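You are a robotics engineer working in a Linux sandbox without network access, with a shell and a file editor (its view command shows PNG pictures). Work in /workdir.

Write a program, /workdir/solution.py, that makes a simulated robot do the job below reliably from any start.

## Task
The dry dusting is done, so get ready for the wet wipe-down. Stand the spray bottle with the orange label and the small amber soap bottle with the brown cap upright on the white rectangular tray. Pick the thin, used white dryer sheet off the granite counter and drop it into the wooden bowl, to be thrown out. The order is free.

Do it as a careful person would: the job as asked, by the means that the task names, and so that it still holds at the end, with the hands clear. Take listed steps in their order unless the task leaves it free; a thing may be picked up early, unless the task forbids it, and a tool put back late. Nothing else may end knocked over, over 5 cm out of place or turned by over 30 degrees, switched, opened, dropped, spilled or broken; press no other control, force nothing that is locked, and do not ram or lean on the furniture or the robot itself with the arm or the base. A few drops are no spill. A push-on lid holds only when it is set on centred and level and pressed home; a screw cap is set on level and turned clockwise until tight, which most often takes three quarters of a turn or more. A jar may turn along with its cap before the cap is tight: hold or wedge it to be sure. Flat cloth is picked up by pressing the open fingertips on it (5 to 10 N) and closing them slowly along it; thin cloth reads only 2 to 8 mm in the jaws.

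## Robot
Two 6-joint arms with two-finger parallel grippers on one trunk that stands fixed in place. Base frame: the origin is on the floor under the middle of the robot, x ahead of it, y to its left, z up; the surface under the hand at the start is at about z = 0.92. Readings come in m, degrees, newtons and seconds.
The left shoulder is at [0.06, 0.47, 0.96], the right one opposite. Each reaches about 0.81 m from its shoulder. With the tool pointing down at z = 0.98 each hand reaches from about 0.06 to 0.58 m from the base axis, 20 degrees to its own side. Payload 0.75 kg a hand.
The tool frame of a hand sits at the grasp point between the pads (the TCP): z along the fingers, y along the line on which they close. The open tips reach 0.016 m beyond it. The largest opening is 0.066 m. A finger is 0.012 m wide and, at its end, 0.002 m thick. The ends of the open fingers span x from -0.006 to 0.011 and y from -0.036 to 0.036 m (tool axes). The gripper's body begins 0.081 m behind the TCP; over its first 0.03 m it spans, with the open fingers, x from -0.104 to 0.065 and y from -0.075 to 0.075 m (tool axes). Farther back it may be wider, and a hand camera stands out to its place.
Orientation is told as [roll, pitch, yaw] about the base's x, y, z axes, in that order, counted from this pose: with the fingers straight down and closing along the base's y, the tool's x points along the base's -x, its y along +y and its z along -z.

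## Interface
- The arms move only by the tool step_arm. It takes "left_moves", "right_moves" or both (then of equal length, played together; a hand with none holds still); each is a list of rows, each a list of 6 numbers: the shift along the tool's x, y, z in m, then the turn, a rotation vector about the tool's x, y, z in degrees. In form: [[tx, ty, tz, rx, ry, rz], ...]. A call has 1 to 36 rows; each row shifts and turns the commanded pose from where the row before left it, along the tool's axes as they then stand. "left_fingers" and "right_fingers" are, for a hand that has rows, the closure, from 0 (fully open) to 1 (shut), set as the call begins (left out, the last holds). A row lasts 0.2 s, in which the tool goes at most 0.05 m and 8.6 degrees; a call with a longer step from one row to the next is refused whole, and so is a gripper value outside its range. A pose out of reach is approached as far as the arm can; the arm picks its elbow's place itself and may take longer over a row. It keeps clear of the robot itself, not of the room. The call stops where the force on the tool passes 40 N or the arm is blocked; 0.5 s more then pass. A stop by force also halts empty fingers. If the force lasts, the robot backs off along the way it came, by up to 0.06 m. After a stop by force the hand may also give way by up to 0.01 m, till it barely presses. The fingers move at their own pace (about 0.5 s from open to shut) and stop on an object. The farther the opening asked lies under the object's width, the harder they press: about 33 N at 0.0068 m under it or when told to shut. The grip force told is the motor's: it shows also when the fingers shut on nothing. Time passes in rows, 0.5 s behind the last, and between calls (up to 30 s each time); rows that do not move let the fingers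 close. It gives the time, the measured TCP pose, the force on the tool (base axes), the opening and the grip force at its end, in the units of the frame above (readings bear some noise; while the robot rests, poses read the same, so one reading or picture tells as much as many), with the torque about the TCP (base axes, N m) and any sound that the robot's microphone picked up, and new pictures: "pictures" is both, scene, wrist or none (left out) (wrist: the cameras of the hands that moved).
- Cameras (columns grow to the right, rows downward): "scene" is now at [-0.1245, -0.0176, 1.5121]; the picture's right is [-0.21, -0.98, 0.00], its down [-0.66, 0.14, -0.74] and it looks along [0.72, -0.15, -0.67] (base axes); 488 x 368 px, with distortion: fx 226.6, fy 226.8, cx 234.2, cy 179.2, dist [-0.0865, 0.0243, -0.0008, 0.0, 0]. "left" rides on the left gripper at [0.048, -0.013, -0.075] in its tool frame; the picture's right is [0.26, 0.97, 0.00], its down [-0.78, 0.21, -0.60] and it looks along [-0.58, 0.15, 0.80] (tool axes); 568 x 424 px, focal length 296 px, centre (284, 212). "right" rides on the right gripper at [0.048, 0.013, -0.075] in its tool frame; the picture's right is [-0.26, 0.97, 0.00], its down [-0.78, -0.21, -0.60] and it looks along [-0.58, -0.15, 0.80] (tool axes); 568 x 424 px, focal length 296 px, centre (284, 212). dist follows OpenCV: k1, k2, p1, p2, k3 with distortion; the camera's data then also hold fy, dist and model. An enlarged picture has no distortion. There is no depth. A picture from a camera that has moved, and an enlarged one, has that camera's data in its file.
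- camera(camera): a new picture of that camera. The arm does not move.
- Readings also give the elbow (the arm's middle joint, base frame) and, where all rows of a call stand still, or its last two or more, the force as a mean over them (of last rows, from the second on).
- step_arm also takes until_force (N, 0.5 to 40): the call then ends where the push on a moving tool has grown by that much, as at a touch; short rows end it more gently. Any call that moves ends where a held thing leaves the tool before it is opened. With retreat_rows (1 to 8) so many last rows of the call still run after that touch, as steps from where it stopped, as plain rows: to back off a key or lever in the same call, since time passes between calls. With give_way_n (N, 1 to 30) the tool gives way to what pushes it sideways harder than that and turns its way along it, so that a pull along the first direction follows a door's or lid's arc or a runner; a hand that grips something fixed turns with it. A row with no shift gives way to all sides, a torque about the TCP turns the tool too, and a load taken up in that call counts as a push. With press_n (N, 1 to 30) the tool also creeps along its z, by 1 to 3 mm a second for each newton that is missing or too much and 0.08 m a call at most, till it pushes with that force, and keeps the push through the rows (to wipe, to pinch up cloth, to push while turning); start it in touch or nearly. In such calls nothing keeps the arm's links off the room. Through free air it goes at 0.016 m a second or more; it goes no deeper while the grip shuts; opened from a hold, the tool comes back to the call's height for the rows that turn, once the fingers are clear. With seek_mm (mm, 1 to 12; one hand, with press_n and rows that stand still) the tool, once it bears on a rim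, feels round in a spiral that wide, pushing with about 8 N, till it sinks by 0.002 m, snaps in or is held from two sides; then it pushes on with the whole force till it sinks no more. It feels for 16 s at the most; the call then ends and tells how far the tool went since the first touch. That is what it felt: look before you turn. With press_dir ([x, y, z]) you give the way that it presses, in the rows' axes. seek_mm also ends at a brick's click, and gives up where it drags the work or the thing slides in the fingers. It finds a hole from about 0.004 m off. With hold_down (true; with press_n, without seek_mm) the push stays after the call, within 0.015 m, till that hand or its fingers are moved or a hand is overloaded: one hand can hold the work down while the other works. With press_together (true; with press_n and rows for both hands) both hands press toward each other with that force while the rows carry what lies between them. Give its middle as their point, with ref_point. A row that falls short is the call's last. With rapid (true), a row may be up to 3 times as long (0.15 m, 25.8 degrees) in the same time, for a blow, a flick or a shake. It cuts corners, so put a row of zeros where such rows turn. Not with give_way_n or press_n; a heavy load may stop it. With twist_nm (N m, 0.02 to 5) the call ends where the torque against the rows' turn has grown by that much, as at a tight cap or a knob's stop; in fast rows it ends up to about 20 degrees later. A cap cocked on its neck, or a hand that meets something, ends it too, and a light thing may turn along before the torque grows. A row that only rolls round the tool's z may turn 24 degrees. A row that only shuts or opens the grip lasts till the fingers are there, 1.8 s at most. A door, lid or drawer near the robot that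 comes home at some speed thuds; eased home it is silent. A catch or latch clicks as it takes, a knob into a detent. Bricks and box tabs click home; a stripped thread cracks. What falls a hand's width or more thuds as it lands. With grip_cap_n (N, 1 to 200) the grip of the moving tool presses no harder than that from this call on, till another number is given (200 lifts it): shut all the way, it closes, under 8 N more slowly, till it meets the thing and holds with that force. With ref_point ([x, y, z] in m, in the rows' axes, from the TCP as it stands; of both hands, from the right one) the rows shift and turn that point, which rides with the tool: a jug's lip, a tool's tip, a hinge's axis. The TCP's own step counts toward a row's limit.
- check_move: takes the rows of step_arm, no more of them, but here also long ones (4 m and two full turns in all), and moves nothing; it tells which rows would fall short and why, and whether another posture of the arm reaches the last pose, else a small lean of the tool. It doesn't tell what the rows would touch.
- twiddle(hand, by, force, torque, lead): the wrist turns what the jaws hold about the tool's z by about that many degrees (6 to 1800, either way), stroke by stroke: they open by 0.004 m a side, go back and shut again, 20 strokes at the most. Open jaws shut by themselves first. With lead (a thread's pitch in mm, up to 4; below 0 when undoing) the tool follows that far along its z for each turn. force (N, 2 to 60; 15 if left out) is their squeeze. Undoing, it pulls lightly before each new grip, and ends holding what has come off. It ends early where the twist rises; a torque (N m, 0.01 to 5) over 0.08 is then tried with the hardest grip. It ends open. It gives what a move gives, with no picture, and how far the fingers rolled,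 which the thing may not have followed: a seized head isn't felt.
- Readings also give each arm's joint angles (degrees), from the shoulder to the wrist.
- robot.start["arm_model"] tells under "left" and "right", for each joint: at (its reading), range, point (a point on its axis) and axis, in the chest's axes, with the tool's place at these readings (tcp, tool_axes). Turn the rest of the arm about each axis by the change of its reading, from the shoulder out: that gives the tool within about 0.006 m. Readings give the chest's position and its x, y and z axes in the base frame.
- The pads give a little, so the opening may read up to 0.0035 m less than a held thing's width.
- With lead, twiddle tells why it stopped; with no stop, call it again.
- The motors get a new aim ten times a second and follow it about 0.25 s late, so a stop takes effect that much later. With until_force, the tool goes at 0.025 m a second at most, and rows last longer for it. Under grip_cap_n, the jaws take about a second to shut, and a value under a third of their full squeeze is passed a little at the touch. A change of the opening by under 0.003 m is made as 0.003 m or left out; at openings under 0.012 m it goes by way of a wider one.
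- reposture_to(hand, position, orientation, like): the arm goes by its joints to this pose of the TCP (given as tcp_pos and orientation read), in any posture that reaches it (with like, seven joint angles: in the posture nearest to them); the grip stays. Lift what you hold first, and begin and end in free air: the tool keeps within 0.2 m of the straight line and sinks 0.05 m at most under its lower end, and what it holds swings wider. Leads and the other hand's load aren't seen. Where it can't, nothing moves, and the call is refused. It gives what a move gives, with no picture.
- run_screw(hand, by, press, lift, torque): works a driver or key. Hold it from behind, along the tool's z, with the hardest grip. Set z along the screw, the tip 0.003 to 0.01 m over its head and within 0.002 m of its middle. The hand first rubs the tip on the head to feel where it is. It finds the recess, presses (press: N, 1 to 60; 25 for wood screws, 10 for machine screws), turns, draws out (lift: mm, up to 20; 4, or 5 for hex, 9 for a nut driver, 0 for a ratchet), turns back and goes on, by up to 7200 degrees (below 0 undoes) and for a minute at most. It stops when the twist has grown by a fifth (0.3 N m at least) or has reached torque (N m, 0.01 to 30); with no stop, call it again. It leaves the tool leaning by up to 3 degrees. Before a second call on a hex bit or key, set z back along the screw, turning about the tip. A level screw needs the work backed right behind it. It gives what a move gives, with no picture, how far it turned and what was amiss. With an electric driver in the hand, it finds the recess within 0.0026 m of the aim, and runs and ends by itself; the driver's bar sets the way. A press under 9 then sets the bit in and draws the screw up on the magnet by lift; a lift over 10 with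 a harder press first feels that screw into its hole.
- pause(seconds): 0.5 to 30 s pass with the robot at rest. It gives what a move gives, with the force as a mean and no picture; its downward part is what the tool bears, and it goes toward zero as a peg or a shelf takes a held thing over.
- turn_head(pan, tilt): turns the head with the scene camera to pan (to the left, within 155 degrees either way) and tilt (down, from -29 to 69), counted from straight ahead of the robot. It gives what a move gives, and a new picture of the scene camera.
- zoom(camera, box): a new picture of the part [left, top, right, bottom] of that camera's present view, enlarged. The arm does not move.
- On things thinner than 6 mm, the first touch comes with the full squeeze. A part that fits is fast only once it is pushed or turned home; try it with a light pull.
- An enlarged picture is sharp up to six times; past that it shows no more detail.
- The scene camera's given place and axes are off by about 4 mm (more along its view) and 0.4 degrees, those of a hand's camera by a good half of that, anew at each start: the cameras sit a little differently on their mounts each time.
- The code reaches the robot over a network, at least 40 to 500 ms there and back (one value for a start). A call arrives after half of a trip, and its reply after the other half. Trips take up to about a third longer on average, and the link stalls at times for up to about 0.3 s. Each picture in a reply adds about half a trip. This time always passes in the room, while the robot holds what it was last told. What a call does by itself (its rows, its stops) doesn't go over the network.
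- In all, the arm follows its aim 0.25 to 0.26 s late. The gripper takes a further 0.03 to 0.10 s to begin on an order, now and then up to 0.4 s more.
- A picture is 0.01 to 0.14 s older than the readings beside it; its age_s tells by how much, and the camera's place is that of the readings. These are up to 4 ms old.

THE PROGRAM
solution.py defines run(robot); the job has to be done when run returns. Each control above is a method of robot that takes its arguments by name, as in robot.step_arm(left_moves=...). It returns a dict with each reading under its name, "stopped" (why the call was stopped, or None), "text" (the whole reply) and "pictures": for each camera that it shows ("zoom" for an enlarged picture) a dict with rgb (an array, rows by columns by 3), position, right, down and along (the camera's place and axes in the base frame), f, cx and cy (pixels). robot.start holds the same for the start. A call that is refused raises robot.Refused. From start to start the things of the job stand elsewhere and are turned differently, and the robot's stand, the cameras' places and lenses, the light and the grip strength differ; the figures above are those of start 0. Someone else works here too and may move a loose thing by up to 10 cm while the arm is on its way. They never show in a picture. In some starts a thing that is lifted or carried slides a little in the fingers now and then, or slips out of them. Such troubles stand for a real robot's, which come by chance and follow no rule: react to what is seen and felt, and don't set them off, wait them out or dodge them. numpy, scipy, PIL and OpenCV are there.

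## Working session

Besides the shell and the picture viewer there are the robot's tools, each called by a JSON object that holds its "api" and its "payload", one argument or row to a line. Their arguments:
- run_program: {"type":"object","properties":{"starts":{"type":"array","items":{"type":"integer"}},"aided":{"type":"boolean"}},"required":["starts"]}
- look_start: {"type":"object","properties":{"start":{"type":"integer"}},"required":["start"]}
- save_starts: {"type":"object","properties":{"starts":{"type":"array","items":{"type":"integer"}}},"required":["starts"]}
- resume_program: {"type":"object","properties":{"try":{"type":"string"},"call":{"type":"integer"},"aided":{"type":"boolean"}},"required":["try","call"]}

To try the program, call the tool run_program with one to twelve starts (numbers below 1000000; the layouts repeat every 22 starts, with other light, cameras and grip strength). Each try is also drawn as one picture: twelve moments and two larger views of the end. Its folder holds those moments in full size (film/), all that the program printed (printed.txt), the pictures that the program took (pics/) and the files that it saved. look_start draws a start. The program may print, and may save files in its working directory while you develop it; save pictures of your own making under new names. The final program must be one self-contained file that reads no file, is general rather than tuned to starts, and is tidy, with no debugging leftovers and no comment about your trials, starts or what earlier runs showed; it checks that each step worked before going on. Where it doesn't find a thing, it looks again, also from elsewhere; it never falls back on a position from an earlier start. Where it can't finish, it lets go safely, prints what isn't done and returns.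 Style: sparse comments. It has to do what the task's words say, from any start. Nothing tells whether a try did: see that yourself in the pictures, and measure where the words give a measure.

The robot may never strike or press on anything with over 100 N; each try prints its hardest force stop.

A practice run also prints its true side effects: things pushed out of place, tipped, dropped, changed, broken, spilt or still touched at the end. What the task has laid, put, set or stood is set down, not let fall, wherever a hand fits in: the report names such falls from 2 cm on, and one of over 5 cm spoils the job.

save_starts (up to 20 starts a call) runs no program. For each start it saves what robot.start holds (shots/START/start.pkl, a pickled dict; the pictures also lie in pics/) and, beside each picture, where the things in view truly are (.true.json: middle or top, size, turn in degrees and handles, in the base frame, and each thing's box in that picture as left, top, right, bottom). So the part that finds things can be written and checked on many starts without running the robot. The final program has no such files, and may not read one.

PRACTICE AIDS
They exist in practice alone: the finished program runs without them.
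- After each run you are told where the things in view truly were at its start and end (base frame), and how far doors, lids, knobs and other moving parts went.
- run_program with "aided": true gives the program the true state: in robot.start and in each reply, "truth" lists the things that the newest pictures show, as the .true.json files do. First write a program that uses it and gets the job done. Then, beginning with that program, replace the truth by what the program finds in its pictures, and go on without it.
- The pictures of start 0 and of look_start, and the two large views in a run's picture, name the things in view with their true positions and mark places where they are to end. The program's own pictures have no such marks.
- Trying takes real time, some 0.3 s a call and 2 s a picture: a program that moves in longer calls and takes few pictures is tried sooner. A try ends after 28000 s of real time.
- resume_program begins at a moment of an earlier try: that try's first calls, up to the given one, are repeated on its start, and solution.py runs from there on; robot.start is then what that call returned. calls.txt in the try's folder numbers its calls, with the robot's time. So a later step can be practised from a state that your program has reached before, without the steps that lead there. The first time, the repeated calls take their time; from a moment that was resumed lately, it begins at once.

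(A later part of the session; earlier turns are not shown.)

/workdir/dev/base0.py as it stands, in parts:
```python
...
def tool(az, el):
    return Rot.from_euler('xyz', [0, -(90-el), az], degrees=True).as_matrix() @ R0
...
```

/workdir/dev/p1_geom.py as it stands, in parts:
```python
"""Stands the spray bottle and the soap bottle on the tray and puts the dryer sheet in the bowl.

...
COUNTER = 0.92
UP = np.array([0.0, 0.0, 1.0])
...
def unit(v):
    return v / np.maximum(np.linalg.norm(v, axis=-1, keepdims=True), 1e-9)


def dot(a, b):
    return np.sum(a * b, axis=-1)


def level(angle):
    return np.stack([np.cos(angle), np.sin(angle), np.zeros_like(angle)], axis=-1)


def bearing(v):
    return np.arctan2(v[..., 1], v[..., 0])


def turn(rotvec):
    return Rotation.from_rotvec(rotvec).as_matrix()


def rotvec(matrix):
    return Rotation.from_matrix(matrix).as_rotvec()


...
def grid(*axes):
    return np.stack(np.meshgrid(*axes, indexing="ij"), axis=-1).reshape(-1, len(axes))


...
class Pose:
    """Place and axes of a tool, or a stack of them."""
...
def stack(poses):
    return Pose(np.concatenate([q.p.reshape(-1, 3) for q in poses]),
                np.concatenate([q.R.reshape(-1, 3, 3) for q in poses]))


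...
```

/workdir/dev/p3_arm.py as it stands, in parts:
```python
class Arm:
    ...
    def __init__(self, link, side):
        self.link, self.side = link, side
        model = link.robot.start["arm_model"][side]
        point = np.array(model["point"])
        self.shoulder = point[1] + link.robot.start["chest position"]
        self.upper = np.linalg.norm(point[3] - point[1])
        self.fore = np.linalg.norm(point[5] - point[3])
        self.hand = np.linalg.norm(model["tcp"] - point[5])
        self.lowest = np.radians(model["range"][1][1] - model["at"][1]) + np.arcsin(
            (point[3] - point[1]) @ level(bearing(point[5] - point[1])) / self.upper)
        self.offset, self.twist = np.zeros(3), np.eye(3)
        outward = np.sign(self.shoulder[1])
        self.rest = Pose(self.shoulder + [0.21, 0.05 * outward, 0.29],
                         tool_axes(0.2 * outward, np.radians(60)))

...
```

```bash
cd /workdir
cat > dev/p2_view.py <<'E'

def blur(image, sigma):
    return cv2.GaussianBlur(image, (0, 0), sigma)


def lookup(image, pixels, outside=0.0):
    """The image's values at pixels given in an array of any shape."""
    flat = np.clip(pixels, -9, 9000).astype(np.float32).reshape(-1, 2)
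    padded = np.resize(flat, (len(flat) // 1000 + 1, 1000, 2))
    values = cv2.remap(image, padded, None, cv2.INTER_LINEAR, borderValue=(outside,) * 4)
    return values.reshape(-1, *image.shape[2:])[:len(flat)].reshape(pixels.shape[:-1] + image.shape[2:])


class View:
    """A picture with its pinhole camera, its colour maps and the distance to known things in it."""

    def __init__(self, picture):
        self.rgb = np.ascontiguousarray(picture["rgb"])
        self.eye = np.array(picture["position"], float)
        self.axes = turn(rotvec(np.array([picture[k] for k in ("right", "down", "along")], float).T))
        self.f, self.centre = picture["f"], np.array([picture["cx"], picture["cy"]])
        self.free = np.where(self.rgb.any(axis=2), 9.0, 0.0).astype(np.float32)
        self.maps = {}

    @classmethod
    def stitched(cls, tiles, f=650.0):
        low = np.min([-np.array([t["cx"], t["cy"]]) / t["f"] for t in tiles], axis=0)
        high = np.max([(t["rgb"].shape[1::-1] - np.array([t["cx"], t["cy"]])) / t["f"] for t in tiles], axis=0)
        width, height = (int(n) for n in (high - low) * f)
        canvas = np.zeros((height, width, 3), np.uint8)
        for t in tiles:
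            k = f / t["f"]
            warp = np.array([[k, 0, -low[0] * f - k * t["cx"]], [0, k, -low[1] * f - k * t["cy"]]])
            cv2.warpAffine(np.ascontiguousarray(t["rgb"]), warp, (width, height), canvas,
                           cv2.INTER_LINEAR, cv2.BORDER_TRANSPARENT)
        return cls({**tiles[0], "rgb": canvas, "f": f, "cx": -low[0] * f, "cy": -low[1] * f})

    def project(self, points):
        local = (points - self.eye) @ self.axes
        return self.centre + self.f * local[..., :2] / np.maximum(local[..., 2:], 1e-4)

    def sample(self, image, points, outside=0.0):
        return lookup(image, self.project(points), outside)

    def seen(self, colour, points):
        """A colour's rating at these points, and whether each is in sight."""
        pixels = self.project(points)
        in_sight = lookup(self.free, pixels) > np.linalg.norm(points - self.eye, axis=-1)
        return lookup(self.maps[colour], pixels), in_sight

    def move(self, pivot, shift, rotation):
        self.eye = pivot + shift + rotation @ (self.eye - pivot)
        self.axes = rotation @ self.axes

    def cover_hull(self, points, distance):
        hull = cv2.convexHull(np.clip(self.project(points), -5000, 5000).astype(np.int32))
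        mask = cv2.fillConvexPoly(np.zeros(self.free.shape, np.uint8), hull, 1) > 0
        self.free[mask] = np.minimum(self.free[mask], distance)

    def cover_balls(self, balls):
        depths = (balls[:, :3] - self.eye) @ self.axes[:, 2]
        distances = np.linalg.norm(balls[:, :3] - self.eye, axis=1)
        layer = np.full_like(self.free, 9.0)
        for i in np.argsort(-distances):
            if depths[i] > 0.4 * distances[i]:
                column, row = self.project(balls[i, :3])
                radius = self.f * balls[i, 3] * np.sqrt(distances[i] / depths[i]) / depths[i]
                cv2.circle(layer, (int(column), int(row)), int(radius) + 1, float(distances[i]), -1)
        self.free = np.minimum(self.free, layer)


class Chart:
    """A grid of points on a level plane, for seeing it from straight above."""

    def __init__(self, low, high, cell, z=COUNTER):
        self.low, self.cell, self.z = np.array(low[:2], float), cell, z
        xs, ys = (np.arange(low[i], high[i], cell) for i in (0, 1))
        self.points = grid(xs, ys, [z]).reshape(len(xs), len(ys), 3)

    def at(self, columns_rows):
        xy = self.low + self.cell * np.asarray(columns_rows, float)[..., ::-1]
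        return np.concatenate([xy, np.full_like(xy[..., :1], self.z)], axis=-1)


def speckles(view, chart):
    """Places and descriptors of the granite's flecks."""
    grey = view.sample(cv2.cvtColor(view.rgb, cv2.COLOR_RGB2GRAY).astype(np.float32), chart.points)
    detail = blur(grey, 1.0) - blur(grey, 8.0)
    even = np.clip(128 + 55 * detail / np.sqrt(blur(detail ** 2, 8.0) + 16), 0, 255).astype(np.uint8)
    sift = cv2.SIFT_create(contrastThreshold=0.03)
    keys = list({k.pt: k for k in sift.detect(even)}.values())
    for key in keys:
        key.angle = 0
    keys, descriptors = sift.compute(even, keys)
    return chart.at(np.array([k.pt for k in keys]).reshape(-1, 2)), descriptors


class Granite:
    """The counter's pattern as the scene camera sees it."""

    def __init__(self, view):
        self.view = view
        self.points, self.descriptors = speckles(view, Chart((0.2, -0.8), (1.05, 0.85), 0.0015))

    def match(self, view):
        """The same flecks as another view and the scene camera place them, or None."""
        middle = view.eye + 0.3 * level(bearing(view.axes[:, 2]))
        points, descriptors = speckles(view, Chart(middle - 0.34, middle + 0.34, 0.0015))
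        near = np.abs(self.points - middle)[:, :2].max(axis=1) < 0.44
        if len(points) < 30 or near.sum() < 30:
            return None
        known = self.points[near]
        gate = np.uint8(cdist(points, known) < 0.11)
        pairs = cv2.BFMatcher().knnMatch(descriptors, self.descriptors[near], 2, mask=gate)
        good = [p[0] for p in pairs if len(p) == 2 and p[0].distance < 0.85 * p[1].distance]
        if len(good) < 30:
            return None
        seen, known = points[[m.queryIdx for m in good]], known[[m.trainIdx for m in good]]
        _, agree = cv2.findHomography(seen[:, :2], known[:, :2], cv2.RANSAC, 0.003, maxIters=5000)
        if agree is None or agree.sum() < 30:
            return None
        return seen[agree.ravel() > 0], known[agree.ravel() > 0]

    def align(self, hands, scene_too=False):
        """Shift and turn (six numbers) of the scene camera and of each hand that make the flecks meet.
        A hand is given as (view, its tool point, matched flecks)."""
        scene = self.view

        def landed(view, pivot, points, fix):
            rotation = turn(fix[3:])
            eye, rays = pivot + fix[:3] + rotation @ (view.eye - pivot), (points - view.eye) @ rotation.T
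            return (eye + rays * (COUNTER - eye[2]) / rays[:, 2:])[:, :2]

        def fixes_of(x):
            return (x if scene_too else np.r_[np.zeros(6), x]).reshape(-1, 6)

        def misfit(x):
            fixes = fixes_of(x)
            millimetre = 0.001 * (1 + fixes[0, 2] / (scene.eye[2] - COUNTER))
            terms = [fixes[0] / np.repeat([0.005, 0.007], 3)]
            for (view, pivot, (seen, known)), fix in zip(hands, fixes[1:]):
                gap = landed(view, pivot, seen, fix) - landed(scene, scene.eye, known, fixes[0])
                terms += [np.arcsinh(gap.ravel() / millimetre), fix / np.repeat([0.005, 0.05], 3)]
            return np.concatenate(terms)

        return fixes_of(least_squares(misfit, np.zeros(6 * (len(hands) + scene_too)), x_scale=0.01).x)


# One open finger's outline in the tool's axes: lower edge, tip, upper edge.
FINGER = np.array([[0.0163, 0.0585, -0.029], [0.008, 0.0338, 0.0177], [-0.0013, 0.033, 0.016], [-0.0196, 0.0384, -0.031]])
MIRROR = np.array([1.0, -1.0, 1.0])
WIDEST = 0.066


def mount_error(view, tool):
    """How far a hand camera sits off its given place (tool axes), from where its open fingers show."""
    grey = blur(view.rgb.astype(np.float32).mean(axis=2), 1.0) + 8
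    edges = FINGER[:-1, None] + np.linspace(0.05, 0.95, 20)[:, None] * np.diff(FINGER, axis=0)[:, None]

    def score(shifts, width):
        total = -0.5 * np.linalg.norm(shifts, axis=1)
        for side, sign in ((edges, 1), (edges * MIRROR, -1)):
            pixels = view.project(tool.p + (side - shifts[:, None, None]) @ tool.R.T)
            out = sign * width * unit(pixels[:, :, -1:] - pixels[:, :, :1])[..., ::-1] * [-1, 1]
            ratio = lookup(grey, pixels + out, 50.0) / lookup(grey, pixels - out, 50.0)
            total = total + np.clip(np.log(ratio), -0.7, 0.7).mean(axis=(1, 2))
        return total

    shifts = grid(*[np.linspace(-0.008, 0.008, 9)] * 3)
    return climb(lambda s: score(s, 2.0), shifts[np.argmax(score(shifts, 5.0))], [0.001] * 3, 3)


def cover_fingers(view, tool, opening):
    outline = np.concatenate([FINGER, FINGER[[0, 3]] + 0.75 * (FINGER[[0, 3]] - FINGER[[1, 2]])])
    outline = outline - [0, (WIDEST - opening) / 2 + 0.001, 0]
    for side in (outline, outline * MIRROR):
        view.cover_hull(tool.p + side @ tool.R.T, 0.0)

E
cat >> dev/p1_geom.py <<'E'

def climb(score, start, steps, rounds):
    """Pattern search for the parameters with the best score."""
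    best, steps = np.array(start, float), np.array(steps, float)
    moves = grid(*[[0, -1, 1, -2, 2] if len(best) < 4 else [0, -1, 1]] * len(best))
    for _ in range(rounds):
        for _ in range(8):
            tried = best + moves * steps
            winner = int(np.argmax(score(tried)))
            best = tried[winner]
            if winner == 0:
                break
        steps = steps / 2
    return best

E
cat > dev/p2b_find.py <<'E'

def ramp(x, zero, one):
    return np.clip((x - zero) / (one - zero), 0.0, 1.0)


def disc(radius):
    return cv2.getStructuringElement(cv2.MORPH_ELLIPSE, (2 * radius + 1,) * 2)


def granite_colour(view, flecks):
    return np.nanmedian(view.sample(blur(view.rgb.astype(np.float32), 5), flecks, np.nan), axis=0)


def classify(view, grey):
    """Rates each pixel for the colours of the job, taking the granite's colour as neutral."""
    rgb = blur(view.rgb.astype(np.float32), 0.9) / grey
    light = rgb.mean(axis=2)
    a, b = ((rgb[..., i] - rgb[..., i + 1]) / (light + 0.05) for i in (0, 1))
    hue, strength = np.degrees(np.arctan2(b, a)), np.hypot(a, b)

    def tint(low, high, least):
        return ramp(hue, low - 4, low + 4) * ramp(hue, high + 4, high - 4) * ramp(strength, 0.6 * least, least)

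    plain = cv2.morphologyEx(light, cv2.MORPH_OPEN, disc(4))
    neutral = ramp(strength, 0.2, 0.13)
    pale = ramp(plain, 1.15, 1.45) * neutral
    warmth = blur(a + b, 1.5)
    grain = cv2.medianBlur(np.uint8(np.clip(255 * (cv2.dilate(light, disc(3)) - cv2.erode(light, disc(3))), 0, 255)), 15)
    maps = {"red": tint(-5, 25, 0.26), "brown": tint(27, 54, 0.27), "tan": tint(54, 97, 0.18),
            "black": ramp(cv2.dilate(light, disc(1)), 0.65, 0.4),
            "white": ramp(plain, 0.8, 1.2) * neutral * ramp(warmth, 0.03, -0.02),
            "sheet": pale * ramp(warmth, 0.01, -0.02), "tray": pale * ramp(warmth, -0.04, -0.01),
            "glare": ramp(view.rgb.min(axis=2), 235.0, 248.0),
            "granite": ramp(grain, 45.0, 80.0) * ramp(blur(strength, 3), 0.2, 0.12)}
    view.maps = {name: image.astype(np.float32) for name, image in maps.items()}


def tally(view, colour, inside, outside):
    """Per candidate: the colour summed inside its outline, the share in sight there, and the same outside."""
    sums = []
    for points in (inside, outside):
        values, in_sight = view.seen(colour, points)
        sums += [(values * in_sight).mean(axis=1), in_sight.mean(axis=1)]
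    return np.array(sums)


def contrast(tallies, weight=1.0):
    inside, share, outside, outside_share = np.sum(tallies, axis=0)
    return inside / np.maximum(share, 0.3) - weight * outside / np.maximum(outside_share, 0.3), share


def ball_chain(a, b, radius, count):
    return np.c_[np.linspace(a, b, count), np.full(count, radius)]


@dataclass
class Tray:
    middle: np.ndarray
    yaw: float
    score: float = 0.0
    HALF = np.array([0.13, 0.085])
    TOP = COUNTER + 0.039

    def beyond(self, points):
        """How far these places lie outside the tray's edges, along and across it."""
        return np.abs((points[..., :2] - self.middle[:2]) @ turn(UP * self.yaw)[:2, :2]) - self.HALF

    def margin(self, points):
        return -self.beyond(points).max(axis=-1)

    def spot(self, along, across):
        return self.middle + along * level(self.yaw) + across * level(self.yaw + np.pi / 2)

    def corners(self):
        top = np.array([self.spot(*(self.HALF * signs)) for signs in grid([-1, 1], [-1, 1])])
        return np.concatenate([top, top - 0.02 * UP])


def find_tray(views, near=None):
    t = np.linspace(-0.92, 0.92, 14)
    edge = np.concatenate([np.c_[t * 0 + s, t] for s in (-1, 1)] + [np.c_[t, t * 0 + s] for s in (-1, 1)])
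    field = grid(t[::3], t[::3]) * 0.8

    def score(params, margin):
        middles = np.c_[params[:, :2], np.full(len(params), Tray.TOP)][:, None]
        frames = np.stack([level(params[:, 2]), level(params[:, 2] + np.pi / 2)], axis=1)
        out, tallies = np.trunc(edge) @ frames, []
        for view in views:
            rim = middles + (edge * Tray.HALF) @ frames
            rim[..., 2] -= 0.016 * (dot(view.eye - rim, out) > 0)
            inside = np.concatenate([rim - margin * out, middles + (field * Tray.HALF) @ frames], axis=1)
            tallies.append(tally(view, "tray", inside, rim + margin * out))
        return contrast(tallies)[0]

    low, high = ((0.25, -0.6), (0.75, 0.6)) if near is None else (near - 0.14, near + 0.14)
    spots = Chart(low, high, 0.012, Tray.TOP).points.reshape(-1, 3)
    likely = blur(np.maximum(views[0].maps["tray"], views[0].free < 9), 15)
    spots = spots[views[0].sample(likely, spots) > 0.4]
    if not len(spots):
        return None
    params = np.concatenate([spots * [1, 1, 0] + UP * yaw for yaw in np.radians(np.arange(-90, 90, 10))])
    best = params[np.argmax(score(params, 0.015))]
    for margin in (0.008, 0.003):
        best = climb(lambda p: score(p, margin), best, [margin / 2, margin / 2, 4 * margin], 2)
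    tray = Tray(np.r_[best[:2], Tray.TOP], best[2], float(score(best[None], 0.008)[0]))
    return tray if tray.score > 0.55 else None


@dataclass
class Bowl:
    middle: np.ndarray
    score: float = 0.0
    RADIUS = 0.094
    RIM = COUNTER + 0.052

    def ring(self, radius, drop=0.0):
        return self.middle - drop * UP + radius * level(np.linspace(-np.pi, np.pi, 32, endpoint=False))

    def balls(self):
        return np.c_[np.concatenate([self.ring(0.088, 0.008), self.ring(0.072, 0.034)]), np.full(64, 0.011)]


def find_bowl(view, near=None):
    def score(params, margin):
        middles = np.c_[params, np.full(len(params), Bowl.RIM)][:, None]
        away = bearing(middles - view.eye)
        ring, far = level(away + np.linspace(-np.pi, np.pi, 41)[1:]), level(away + np.linspace(-2.1, 2.1, 30))
        return contrast([tally(view, "brown", middles + (Bowl.RADIUS - margin) * ring,
                               middles + (Bowl.RADIUS + margin) * far)])[0]

    low, high = ((0.2, -0.6), (0.75, 0.75)) if near is None else (near - 0.14, near + 0.14)
    params = Chart(low, high, 0.01).points.reshape(-1, 3)[:, :2]
    best = climb(lambda p: score(p, 0.004), params[np.argmax(score(params, 0.012))], [0.004, 0.004], 3)
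    bowl = Bowl(np.r_[best, Bowl.RIM], float(score(best[None], 0.008)[0]))
    return bowl if bowl.score > 0.5 else None


@dataclass(frozen=True)
class Kind:
    """Shape and colours of a bottle, by height over its foot. A band is (colour, from, to, how much
    of it has that colour)."""
    name: str
    profile: tuple
    bands: tuple
    grip_height: float
    dips: tuple
    has_nozzle: bool = False

    @property
    def height(self):
        return self.profile[-1][0]

    def radius(self, height):
        return np.interp(height, *np.transpose(self.profile))


SPRAY = Kind("spray bottle",
             ((0, .032), (.11, .032), (.122, .026), (.135, .02), (.146, .018), (.16, .019), (.168, .0172),
              (.186, .0172), (.19, .013), (.223, .013)),
             (("red", .056, .097, .65), ("white", .097, .167, .9), ("black", .168, .186, .7), ("brown", .012, .056, .65)),
             grip_height=0.147, dips=(22, 30, 38), has_nozzle=True)
SOAP = Kind("soap bottle",
            ((0, .026), (.105, .026), (.122, .014), (.127, .0152), (.15, .0152)),
            (("tan", .008, .097, .75), ("brown", .127, .15, .9)),
            grip_height=0.078, dips=(22, 29, 36, 44))


@dataclass
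class Bottle:
    kind: Kind
    foot: np.ndarray
    axis: np.ndarray
    nozzle: np.ndarray = None
    score: float = 0.0

    @property
    def upright(self):
        return self.axis[2] > 0.9

    def at(self, height):
        return self.foot + np.multiply.outer(height, self.axis)

    def balls(self):
        heights = np.arange(0.02, self.kind.height - 0.005, 0.012)
        balls = [np.c_[self.at(heights), self.kind.radius(heights)]]
        if self.nozzle is not None:
            balls += [ball_chain(self.at(0.211) - 0.012 * self.nozzle, self.at(0.211) + 0.036 * self.nozzle, 0.012, 5),
                      ball_chain(self.at(0.195) + 0.025 * self.nozzle, self.at(0.168) + 0.033 * self.nozzle, 0.006, 4)]
        return np.concatenate(balls)

    def moved(self, old, new):
        """The bottle as it goes along with a tool from one pose to another."""
        rotation = new.R @ old.R.T
        return replace(self, foot=new.p + rotation @ (self.foot - old.p), axis=rotation @ self.axis,
                       nozzle=None if self.nozzle is None else rotation @ self.nozzle)


def band_tally(view, kind, band, feet, axes, margin):
    colour, low, high, _ = band
    to_eye = view.eye - (feet + axes * (low + high) / 2)
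    side = unit(np.cross(axes, to_eye))
    front = np.cross(side, axes)
    widen = 1 / np.sqrt(1 - (kind.radius((low + high) / 2) / np.maximum(dot(to_eye, front), 0.05)) ** 2)
    frame = np.stack([axes, side * widen[:, None], front], axis=1)
    heights, arc = np.linspace(low + margin, high - margin, 8), np.linspace(-0.8, 0.8, 7)

    def outline(grow):
        flanks = [np.c_[heights, sign * (kind.radius(heights) + grow), 0 * heights] for sign in (-1, 1)]
        ends = [np.c_[0 * arc + end, arc * r, np.sqrt(1 - arc ** 2) * r]
                for end, r in ((low - grow, kind.radius(low)), (high + grow, kind.radius(high)))]
        return np.concatenate(flanks + ends)

    inside, outside = (feet[:, None] + outline(grow) @ frame for grow in (-margin, margin))
    if high == kind.height:
        from_top = dot(view.eye - feet, axes) > high
        outside[from_top, -len(arc):] = (feet[:, None] + (outline(margin)[-len(arc):] * [1, 1, -1]) @ frame)[from_top]
    return tally(view, colour, inside, outside)


def likeness(views, kind, feet, axes, margin):
    """From 0 to 1, how well the colour bands of each candidate fit. Two bands must be in sight."""
    marks, weights = [], []
    for band in kind.bands:
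        mark, share = contrast([band_tally(view, kind, band, feet, axes, margin) for view in views], 0.7)
        marks.append(np.log(np.maximum(mark / band[3], 0.0) + 0.1))
        weights.append(ramp(share, 0.1, 0.4))
    total = np.sum(weights, axis=0)
    return (np.exp(np.sum(np.multiply(marks, weights), axis=0) / np.maximum(total, 0.1)) - 0.1) * ramp(total, 1.0, 1.9)


def find_bottle(views, kind, tray, near=None, reach=0.13, lying=False):
    """The bottle that best fits the pictures, in the whole work area or near a place, or None."""
    colour, bottom, top, _ = kind.bands[1]
    middle, body = (bottom + top) / 2, kind.radius(0)

    def posed(params, floor):
        spots = np.c_[params[:, :2], np.full(len(params), floor)]
        if not lying:
            return spots, np.broadcast_to(UP, spots.shape)
        axes = level(params[:, 2])
        return spots + body * UP - middle * axes, axes

    low, high = ((0.2, -0.65), (0.85, 0.7)) if near is None else (near - reach, near + reach)
    area, found = Chart(low, high, 0.006).points.reshape(-1, 3) * [1, 1, 0], []
    for floor in (COUNTER,) if tray is None else (COUNTER, Tray.TOP):
        params = area
        if tray is not None:
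            margin = tray.margin(area)
            params = area[margin < (0.05 if lying else -0.015)] if floor == COUNTER else area[margin > -0.1 * lying]
        feet, axes = posed(params, floor)
        glimpses = [view.seen(colour, feet + middle * axes) for view in views]
        hits, sights = (np.sum(x, axis=0) for x in zip(*[(value * ok, ok) for value, ok in glimpses]))
        params = params[hits > 0.4 * np.maximum(sights, 1)]
        if not len(params):
            continue
        if lying:
            params = np.concatenate([params + UP * angle for angle in np.radians(np.arange(0, 360, 10))])
        else:
            params = params[:, :2]
        best = params[np.argmax(likeness(views, kind, *posed(params, floor), 0.005))]
        for margin, step in ((0.004, 0.003), (0.002, 0.001)):
            best = climb(lambda p: likeness(views, kind, *posed(p, floor), margin), best,
                         [step, step, 12 * step][:len(best)], 2)
        feet, axes = posed(best[None], floor)
        found.append(Bottle(kind, feet[0], axes[0].copy(), score=float(likeness(views, kind, feet, axes, 0.004)[0])))
    return max((b for b in found if b.score > 0.1), key=lambda b: b.score, default=None)


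def nozzle_way(views, bottle):
    """The way in which the sprayer's black head points."""
    first = unit(np.cross(bottle.axis, [0.3, 0.2, 1.0]))
    ways = turn(np.radians(np.arange(0, 360, 10))[:, None] * bottle.axis) @ first
    shape = np.array([[.216, .02], [.212, .028], [.212, .036], [.212, .042], [.206, .022], [.217, -.017], [.19, .026], [.178, .029]])
    points = bottle.at(shape[:, 0]) + shape[:, 1, None] * ways[:, None]
    fit = contrast([tally(view, "black", points, points[:, :1]) for view in views], 0.0)[0]
    return ways[np.argmax(fit + 0.5 * (np.roll(fit, 1) + np.roll(fit, -1)))]


@dataclass
class Sheet:
    points: np.ndarray
    area: float

    @property
    def middle(self):
        return self.points.mean(axis=0)


def find_sheet(view, near=None):
    """The largest cool white patch that is neither a known thing nor a lamp's reflection."""
    chart = Chart((0.2, -0.6), (0.75, 0.75), 0.003, COUNTER + 0.006)
    white, in_sight = view.seen("sheet", chart.points)
    glare = view.sample(cv2.dilate(view.maps["glare"], disc(6)), chart.points)
    mask = cv2.morphologyEx(np.uint8((white > 0.5) & in_sight), cv2.MORPH_OPEN, disc(2))
    count, labels = cv2.connectedComponents(mask)
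    sheets = []
    for label in range(1, count):
        patch = labels == label
        sheet = Sheet(chart.points[patch], patch.sum() * chart.cell ** 2)
        if 0.002 < sheet.area < 0.05 and glare[patch].mean() < 0.3:
            if near is None or np.linalg.norm((sheet.middle - near)[:2]) < 0.16:
                sheets.append(sheet)
    return max(sheets, key=lambda s: s.area, default=None)


def find_clutter(views):
    """Balls that fill what stands on the counter unexplained: the columns through which no view sees granite."""
    scene = views[0]
    spots = Chart((0.3, -0.8), (0.95, 0.85), 0.02).points.reshape(-1, 3)
    explained = np.maximum(cv2.dilate(scene.maps["glare"], disc(14)), cv2.dilate(np.float32(scene.free < 9), disc(6)))
    solid = scene.sample(explained, spots + 0.02 * UP, 1.0) < 0.5
    balls = []
    for height in np.arange(0.02, 0.28, 0.02):
        points = spots + height * UP
        for view in views:
            solid &= view.sample(view.maps["granite"], points) < 0.5
        if height > 0.07:
            balls.append(np.c_[points[solid], np.full(solid.sum(), 0.02)])
    tall = balls[0]
    return np.concatenate(balls + [tall - [0, 0, 0.03, 0], tall - [0, 0, 0.06, 0]])

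E
cat > dev/t11.py <<'E'
import pickle,time,json
for f in ('p1_geom','p2_view','p2b_find'): exec(open(f'dev/{f}.py').read())
ims=[]
for s in (1,10,18,5):
    d=pickle.load(open(f'runs/004_start{s}/data.pkl','rb')); T=d['truth']; t=time.time()
    sc=View.stitched(d['tiles']); G=Granite(sc); mount={}; hands=[]
    for name,side,pic,p,R in d['wrist']:
        if name=='survey':
            v=View(pic); mount[side]=mount_error(v,Pose(p,R)); v.eye=v.eye+R@mount[side]; hands.append((v,p,G.match(v)))
    fx=G.align(hands,True); print(s,'mount',{k:(m*1000).round(1).tolist() for k,m in mount.items()},'fix',(fx[:,:3]*1000).round(1).tolist(),np.degrees(fx[0,3:]).round(2),round(time.time()-t,2))
    sc.move(sc.eye,fx[0,:3],turn(fx[0,3:])); G=Granite(sc)
    m=(np.abs(G.points[:,1])<0.5)&(G.points[:,0]>0.32)&(G.points[:,0]<0.8)
    classify(sc,granite_colour(sc,G.points[m])); W=[]
    for name,side,pic,p,R in d['wrist']:
        v=View(pic); v.eye=v.eye+R@mount[side]; cover_fingers(v,Pose(p,R),WIDEST); mt=G.match(v); g=granite_colour(v,mt[0]); f=G.align([(v,p,mt)])[1]; v.move(p,f[:3],turn(f[3:])); classify(v,g); W.append((name,side,v))
    views=[sc]+[v for n,_,v in W if n=='survey']; t=time.time()
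    e=lambda p,n:((p-T[n]['centre'])[:2]*1000).round(1)
    sp=find_bottle(views,SPRAY,find_tray(views[:1])); sp.nozzle=nozzle_way(views,sp)
    for n,side,v in W:
        if n!='survey':
            k=SOAP if n=='soap bottle' else SPRAY; b=find_bottle([v],k,None,near=np.array(T[n]['centre'])); print('     near',n,side,None if b is None else (e(b.foot,n),round(b.score,2), np.degrees(bearing(nozzle_way([v],b))).round() if k is SPRAY else ''))
    for v in views: v.cover_balls(sp.balls())
    tray=find_tray(views[:1]); bowl=find_bowl(sc); so=find_bottle(views,SOAP,tray)
    print('   tray',e(tray.middle,'decor riser'),round(np.degrees(tray.yaw),1),round(tray.score,2),'bowl',e(bowl.middle,'wooden bowl'),round(bowl.score,2),'spray',e(sp.foot,'surface spray bottle'),round(sp.score,2),np.degrees(bearing(sp.nozzle)).round(),'soap',e(so.foot,'soap bottle'),round(so.score,2),round(time.time()-t,2))
    t=time.time(); l=find_bottle(views,SOAP,tray,lying=True); print('   lying soap',l and l.score,round(time.time()-t,2))
    for v in views: v.cover_balls(so.balls()); v.cover_hull(tray.corners(),np.linalg.norm(tray.middle-v.eye)-.15)
    sh=find_sheet(sc); print('   sheet',e(sh.middle,'used dryer sheet'),round(sh.area,4))
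    sc.cover_hull(sh.points,0); sc.cover_hull(np.r_[bowl.ring(.097),bowl.ring(.06,.052)],0)
    C=find_clutter(views); im=sc.rgb.copy(); im[sc.maps['granite']<0.5,2]=200; im[sc.free<9]//=2
    H=np.zeros((34,84))
    for x,y,z,r in C: i,j=int(round((x-.3)/.02)),int(round((y+.8)/.02)); H[i,j]=max(H[i,j],z-COUNTER)
    Hm=cv2.resize(np.uint8(H[::-1,::-1]*900),(840,340),interpolation=0)
    ims.append(np.hstack([cv2.resize(im[60:-130],(840,340)),np.dstack([Hm]*3)]))
cv2.imwrite('pics/a.png',np.vstack(ims[:3])[...,::-1])
E
python3 dev/t11.py
```

```text
1 mount {'left': [0.5, 0.2, 2.3], 'right': [-1.2, 1.5, 4.0]} fix [[4.1, 5.2, -0.4], [-5.7, -4.5, 3.5], [1.6, -0.7, 2.8]] [0.15 0.13 0.06] 0.99
     near soap bottle left (array([0.5, 2.5]), 0.91, '')
     near soap bottle left (array([1., 2.]), 0.98, '')
     near surface spray bottle right (array([-0.5,  3.5]), 0.86, np.float64(-126.0))
     near surface spray bottle right (array([ -6.5, -10.5]), 0.9, np.float64(24.0))
   tray [ 5.  -0.5] -0.1 1.0 bowl [0. 2.] 1.0 spray [2.  1.5] 0.83 -176.0 soap [1.5 1.5] 0.83 0.72
   lying soap 0.5706032394208082 2.35
   sheet [ 4.4 -6.3] 0.0182
10 mount {'left': [-2.3, 1.2, 1.5], 'right': [1.5, -0.8, -2.0]} fix [[-3.2, -4.0, -1.5], [3.3, 2.7, -2.4], [-0.1, 1.2, 0.9]] [ 0.21 -0.06 -0.15] 0.78
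     near soap bottle left (array([-3.5, -1.5]), 1.02, '')
     near soap bottle left (array([-4. , -0.5]), 0.9, '')
     near surface spray bottle right (array([-3.5, -4. ]), 1.0, np.float64(-126.0))
     near surface spray bottle right (array([-4.5, -6.5]), 0.98, np.float64(44.0))
   tray [ 1.8 -2.2] -0.3 0.98 bowl [-2. -4.] 1.0 spray [ 0.  -0.5] 0.78 -176.0 soap [-0.5 -3. ] 0.87 0.66
   lying soap 0.42190660737730934 1.58
   sheet [  2.4 -10.6] 0.0182
18 mount {'left': [2.5, -0.5, -1.2], 'right': [2.8, -0.2, -0.2]} fix [[1.8, -1.0, -1.9], [-3.5, -0.8, 2.3], [1.7, 1.8, 3.9]] [ 0.2   0.76 -0.1 ] 0.84
     near surface spray bottle right (array([ 1.5, -4. ]), 0.57, np.float64(-146.0))
     near surface spray bottle right (array([-6., -8.]), 0.93, np.float64(14.0))
   tray [  1.  -10.2] -0.6 0.86 bowl [-1. -6.] 1.0 spray [-1.5 -8.5] 0.72 164.0 soap [-1.  -7.5] 1.01 0.62
   lying soap 0.38060779494352104 1.26
   sheet [  1.2 -13.7] 0.0185
5 mount {'left': [-1.8, 1.8, 1.5], 'right': [0.5, 1.0, 1.8]} fix [[1.3, 3.5, -3.3], [-3.6, -1.2, 4.0], [2.3, -2.3, 1.4]] [ 0.27 -0.07 -0.02] 0.69
     near soap bottle left (array([2., 6.]), 0.94, '')
     near soap bottle left (array([3.5, 6.5]), 0.64, '')
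     near surface spray bottle right (array([1.5, 6. ]), 1.02, np.float64(-106.0))
     near surface spray bottle right (array([1. , 5.5]), 0.97, np.float64(34.0))
   tray [6.3 1.8] 0.7 0.93 bowl [-2.  6.] 1.0 spray [2.  1.5] 0.7 -176.0 soap [4.  6.5] 0.92 0.72
   lying soap 0.4132599390362426 3.22
   sheet [ 3.9 -3. ] 0.0189
```

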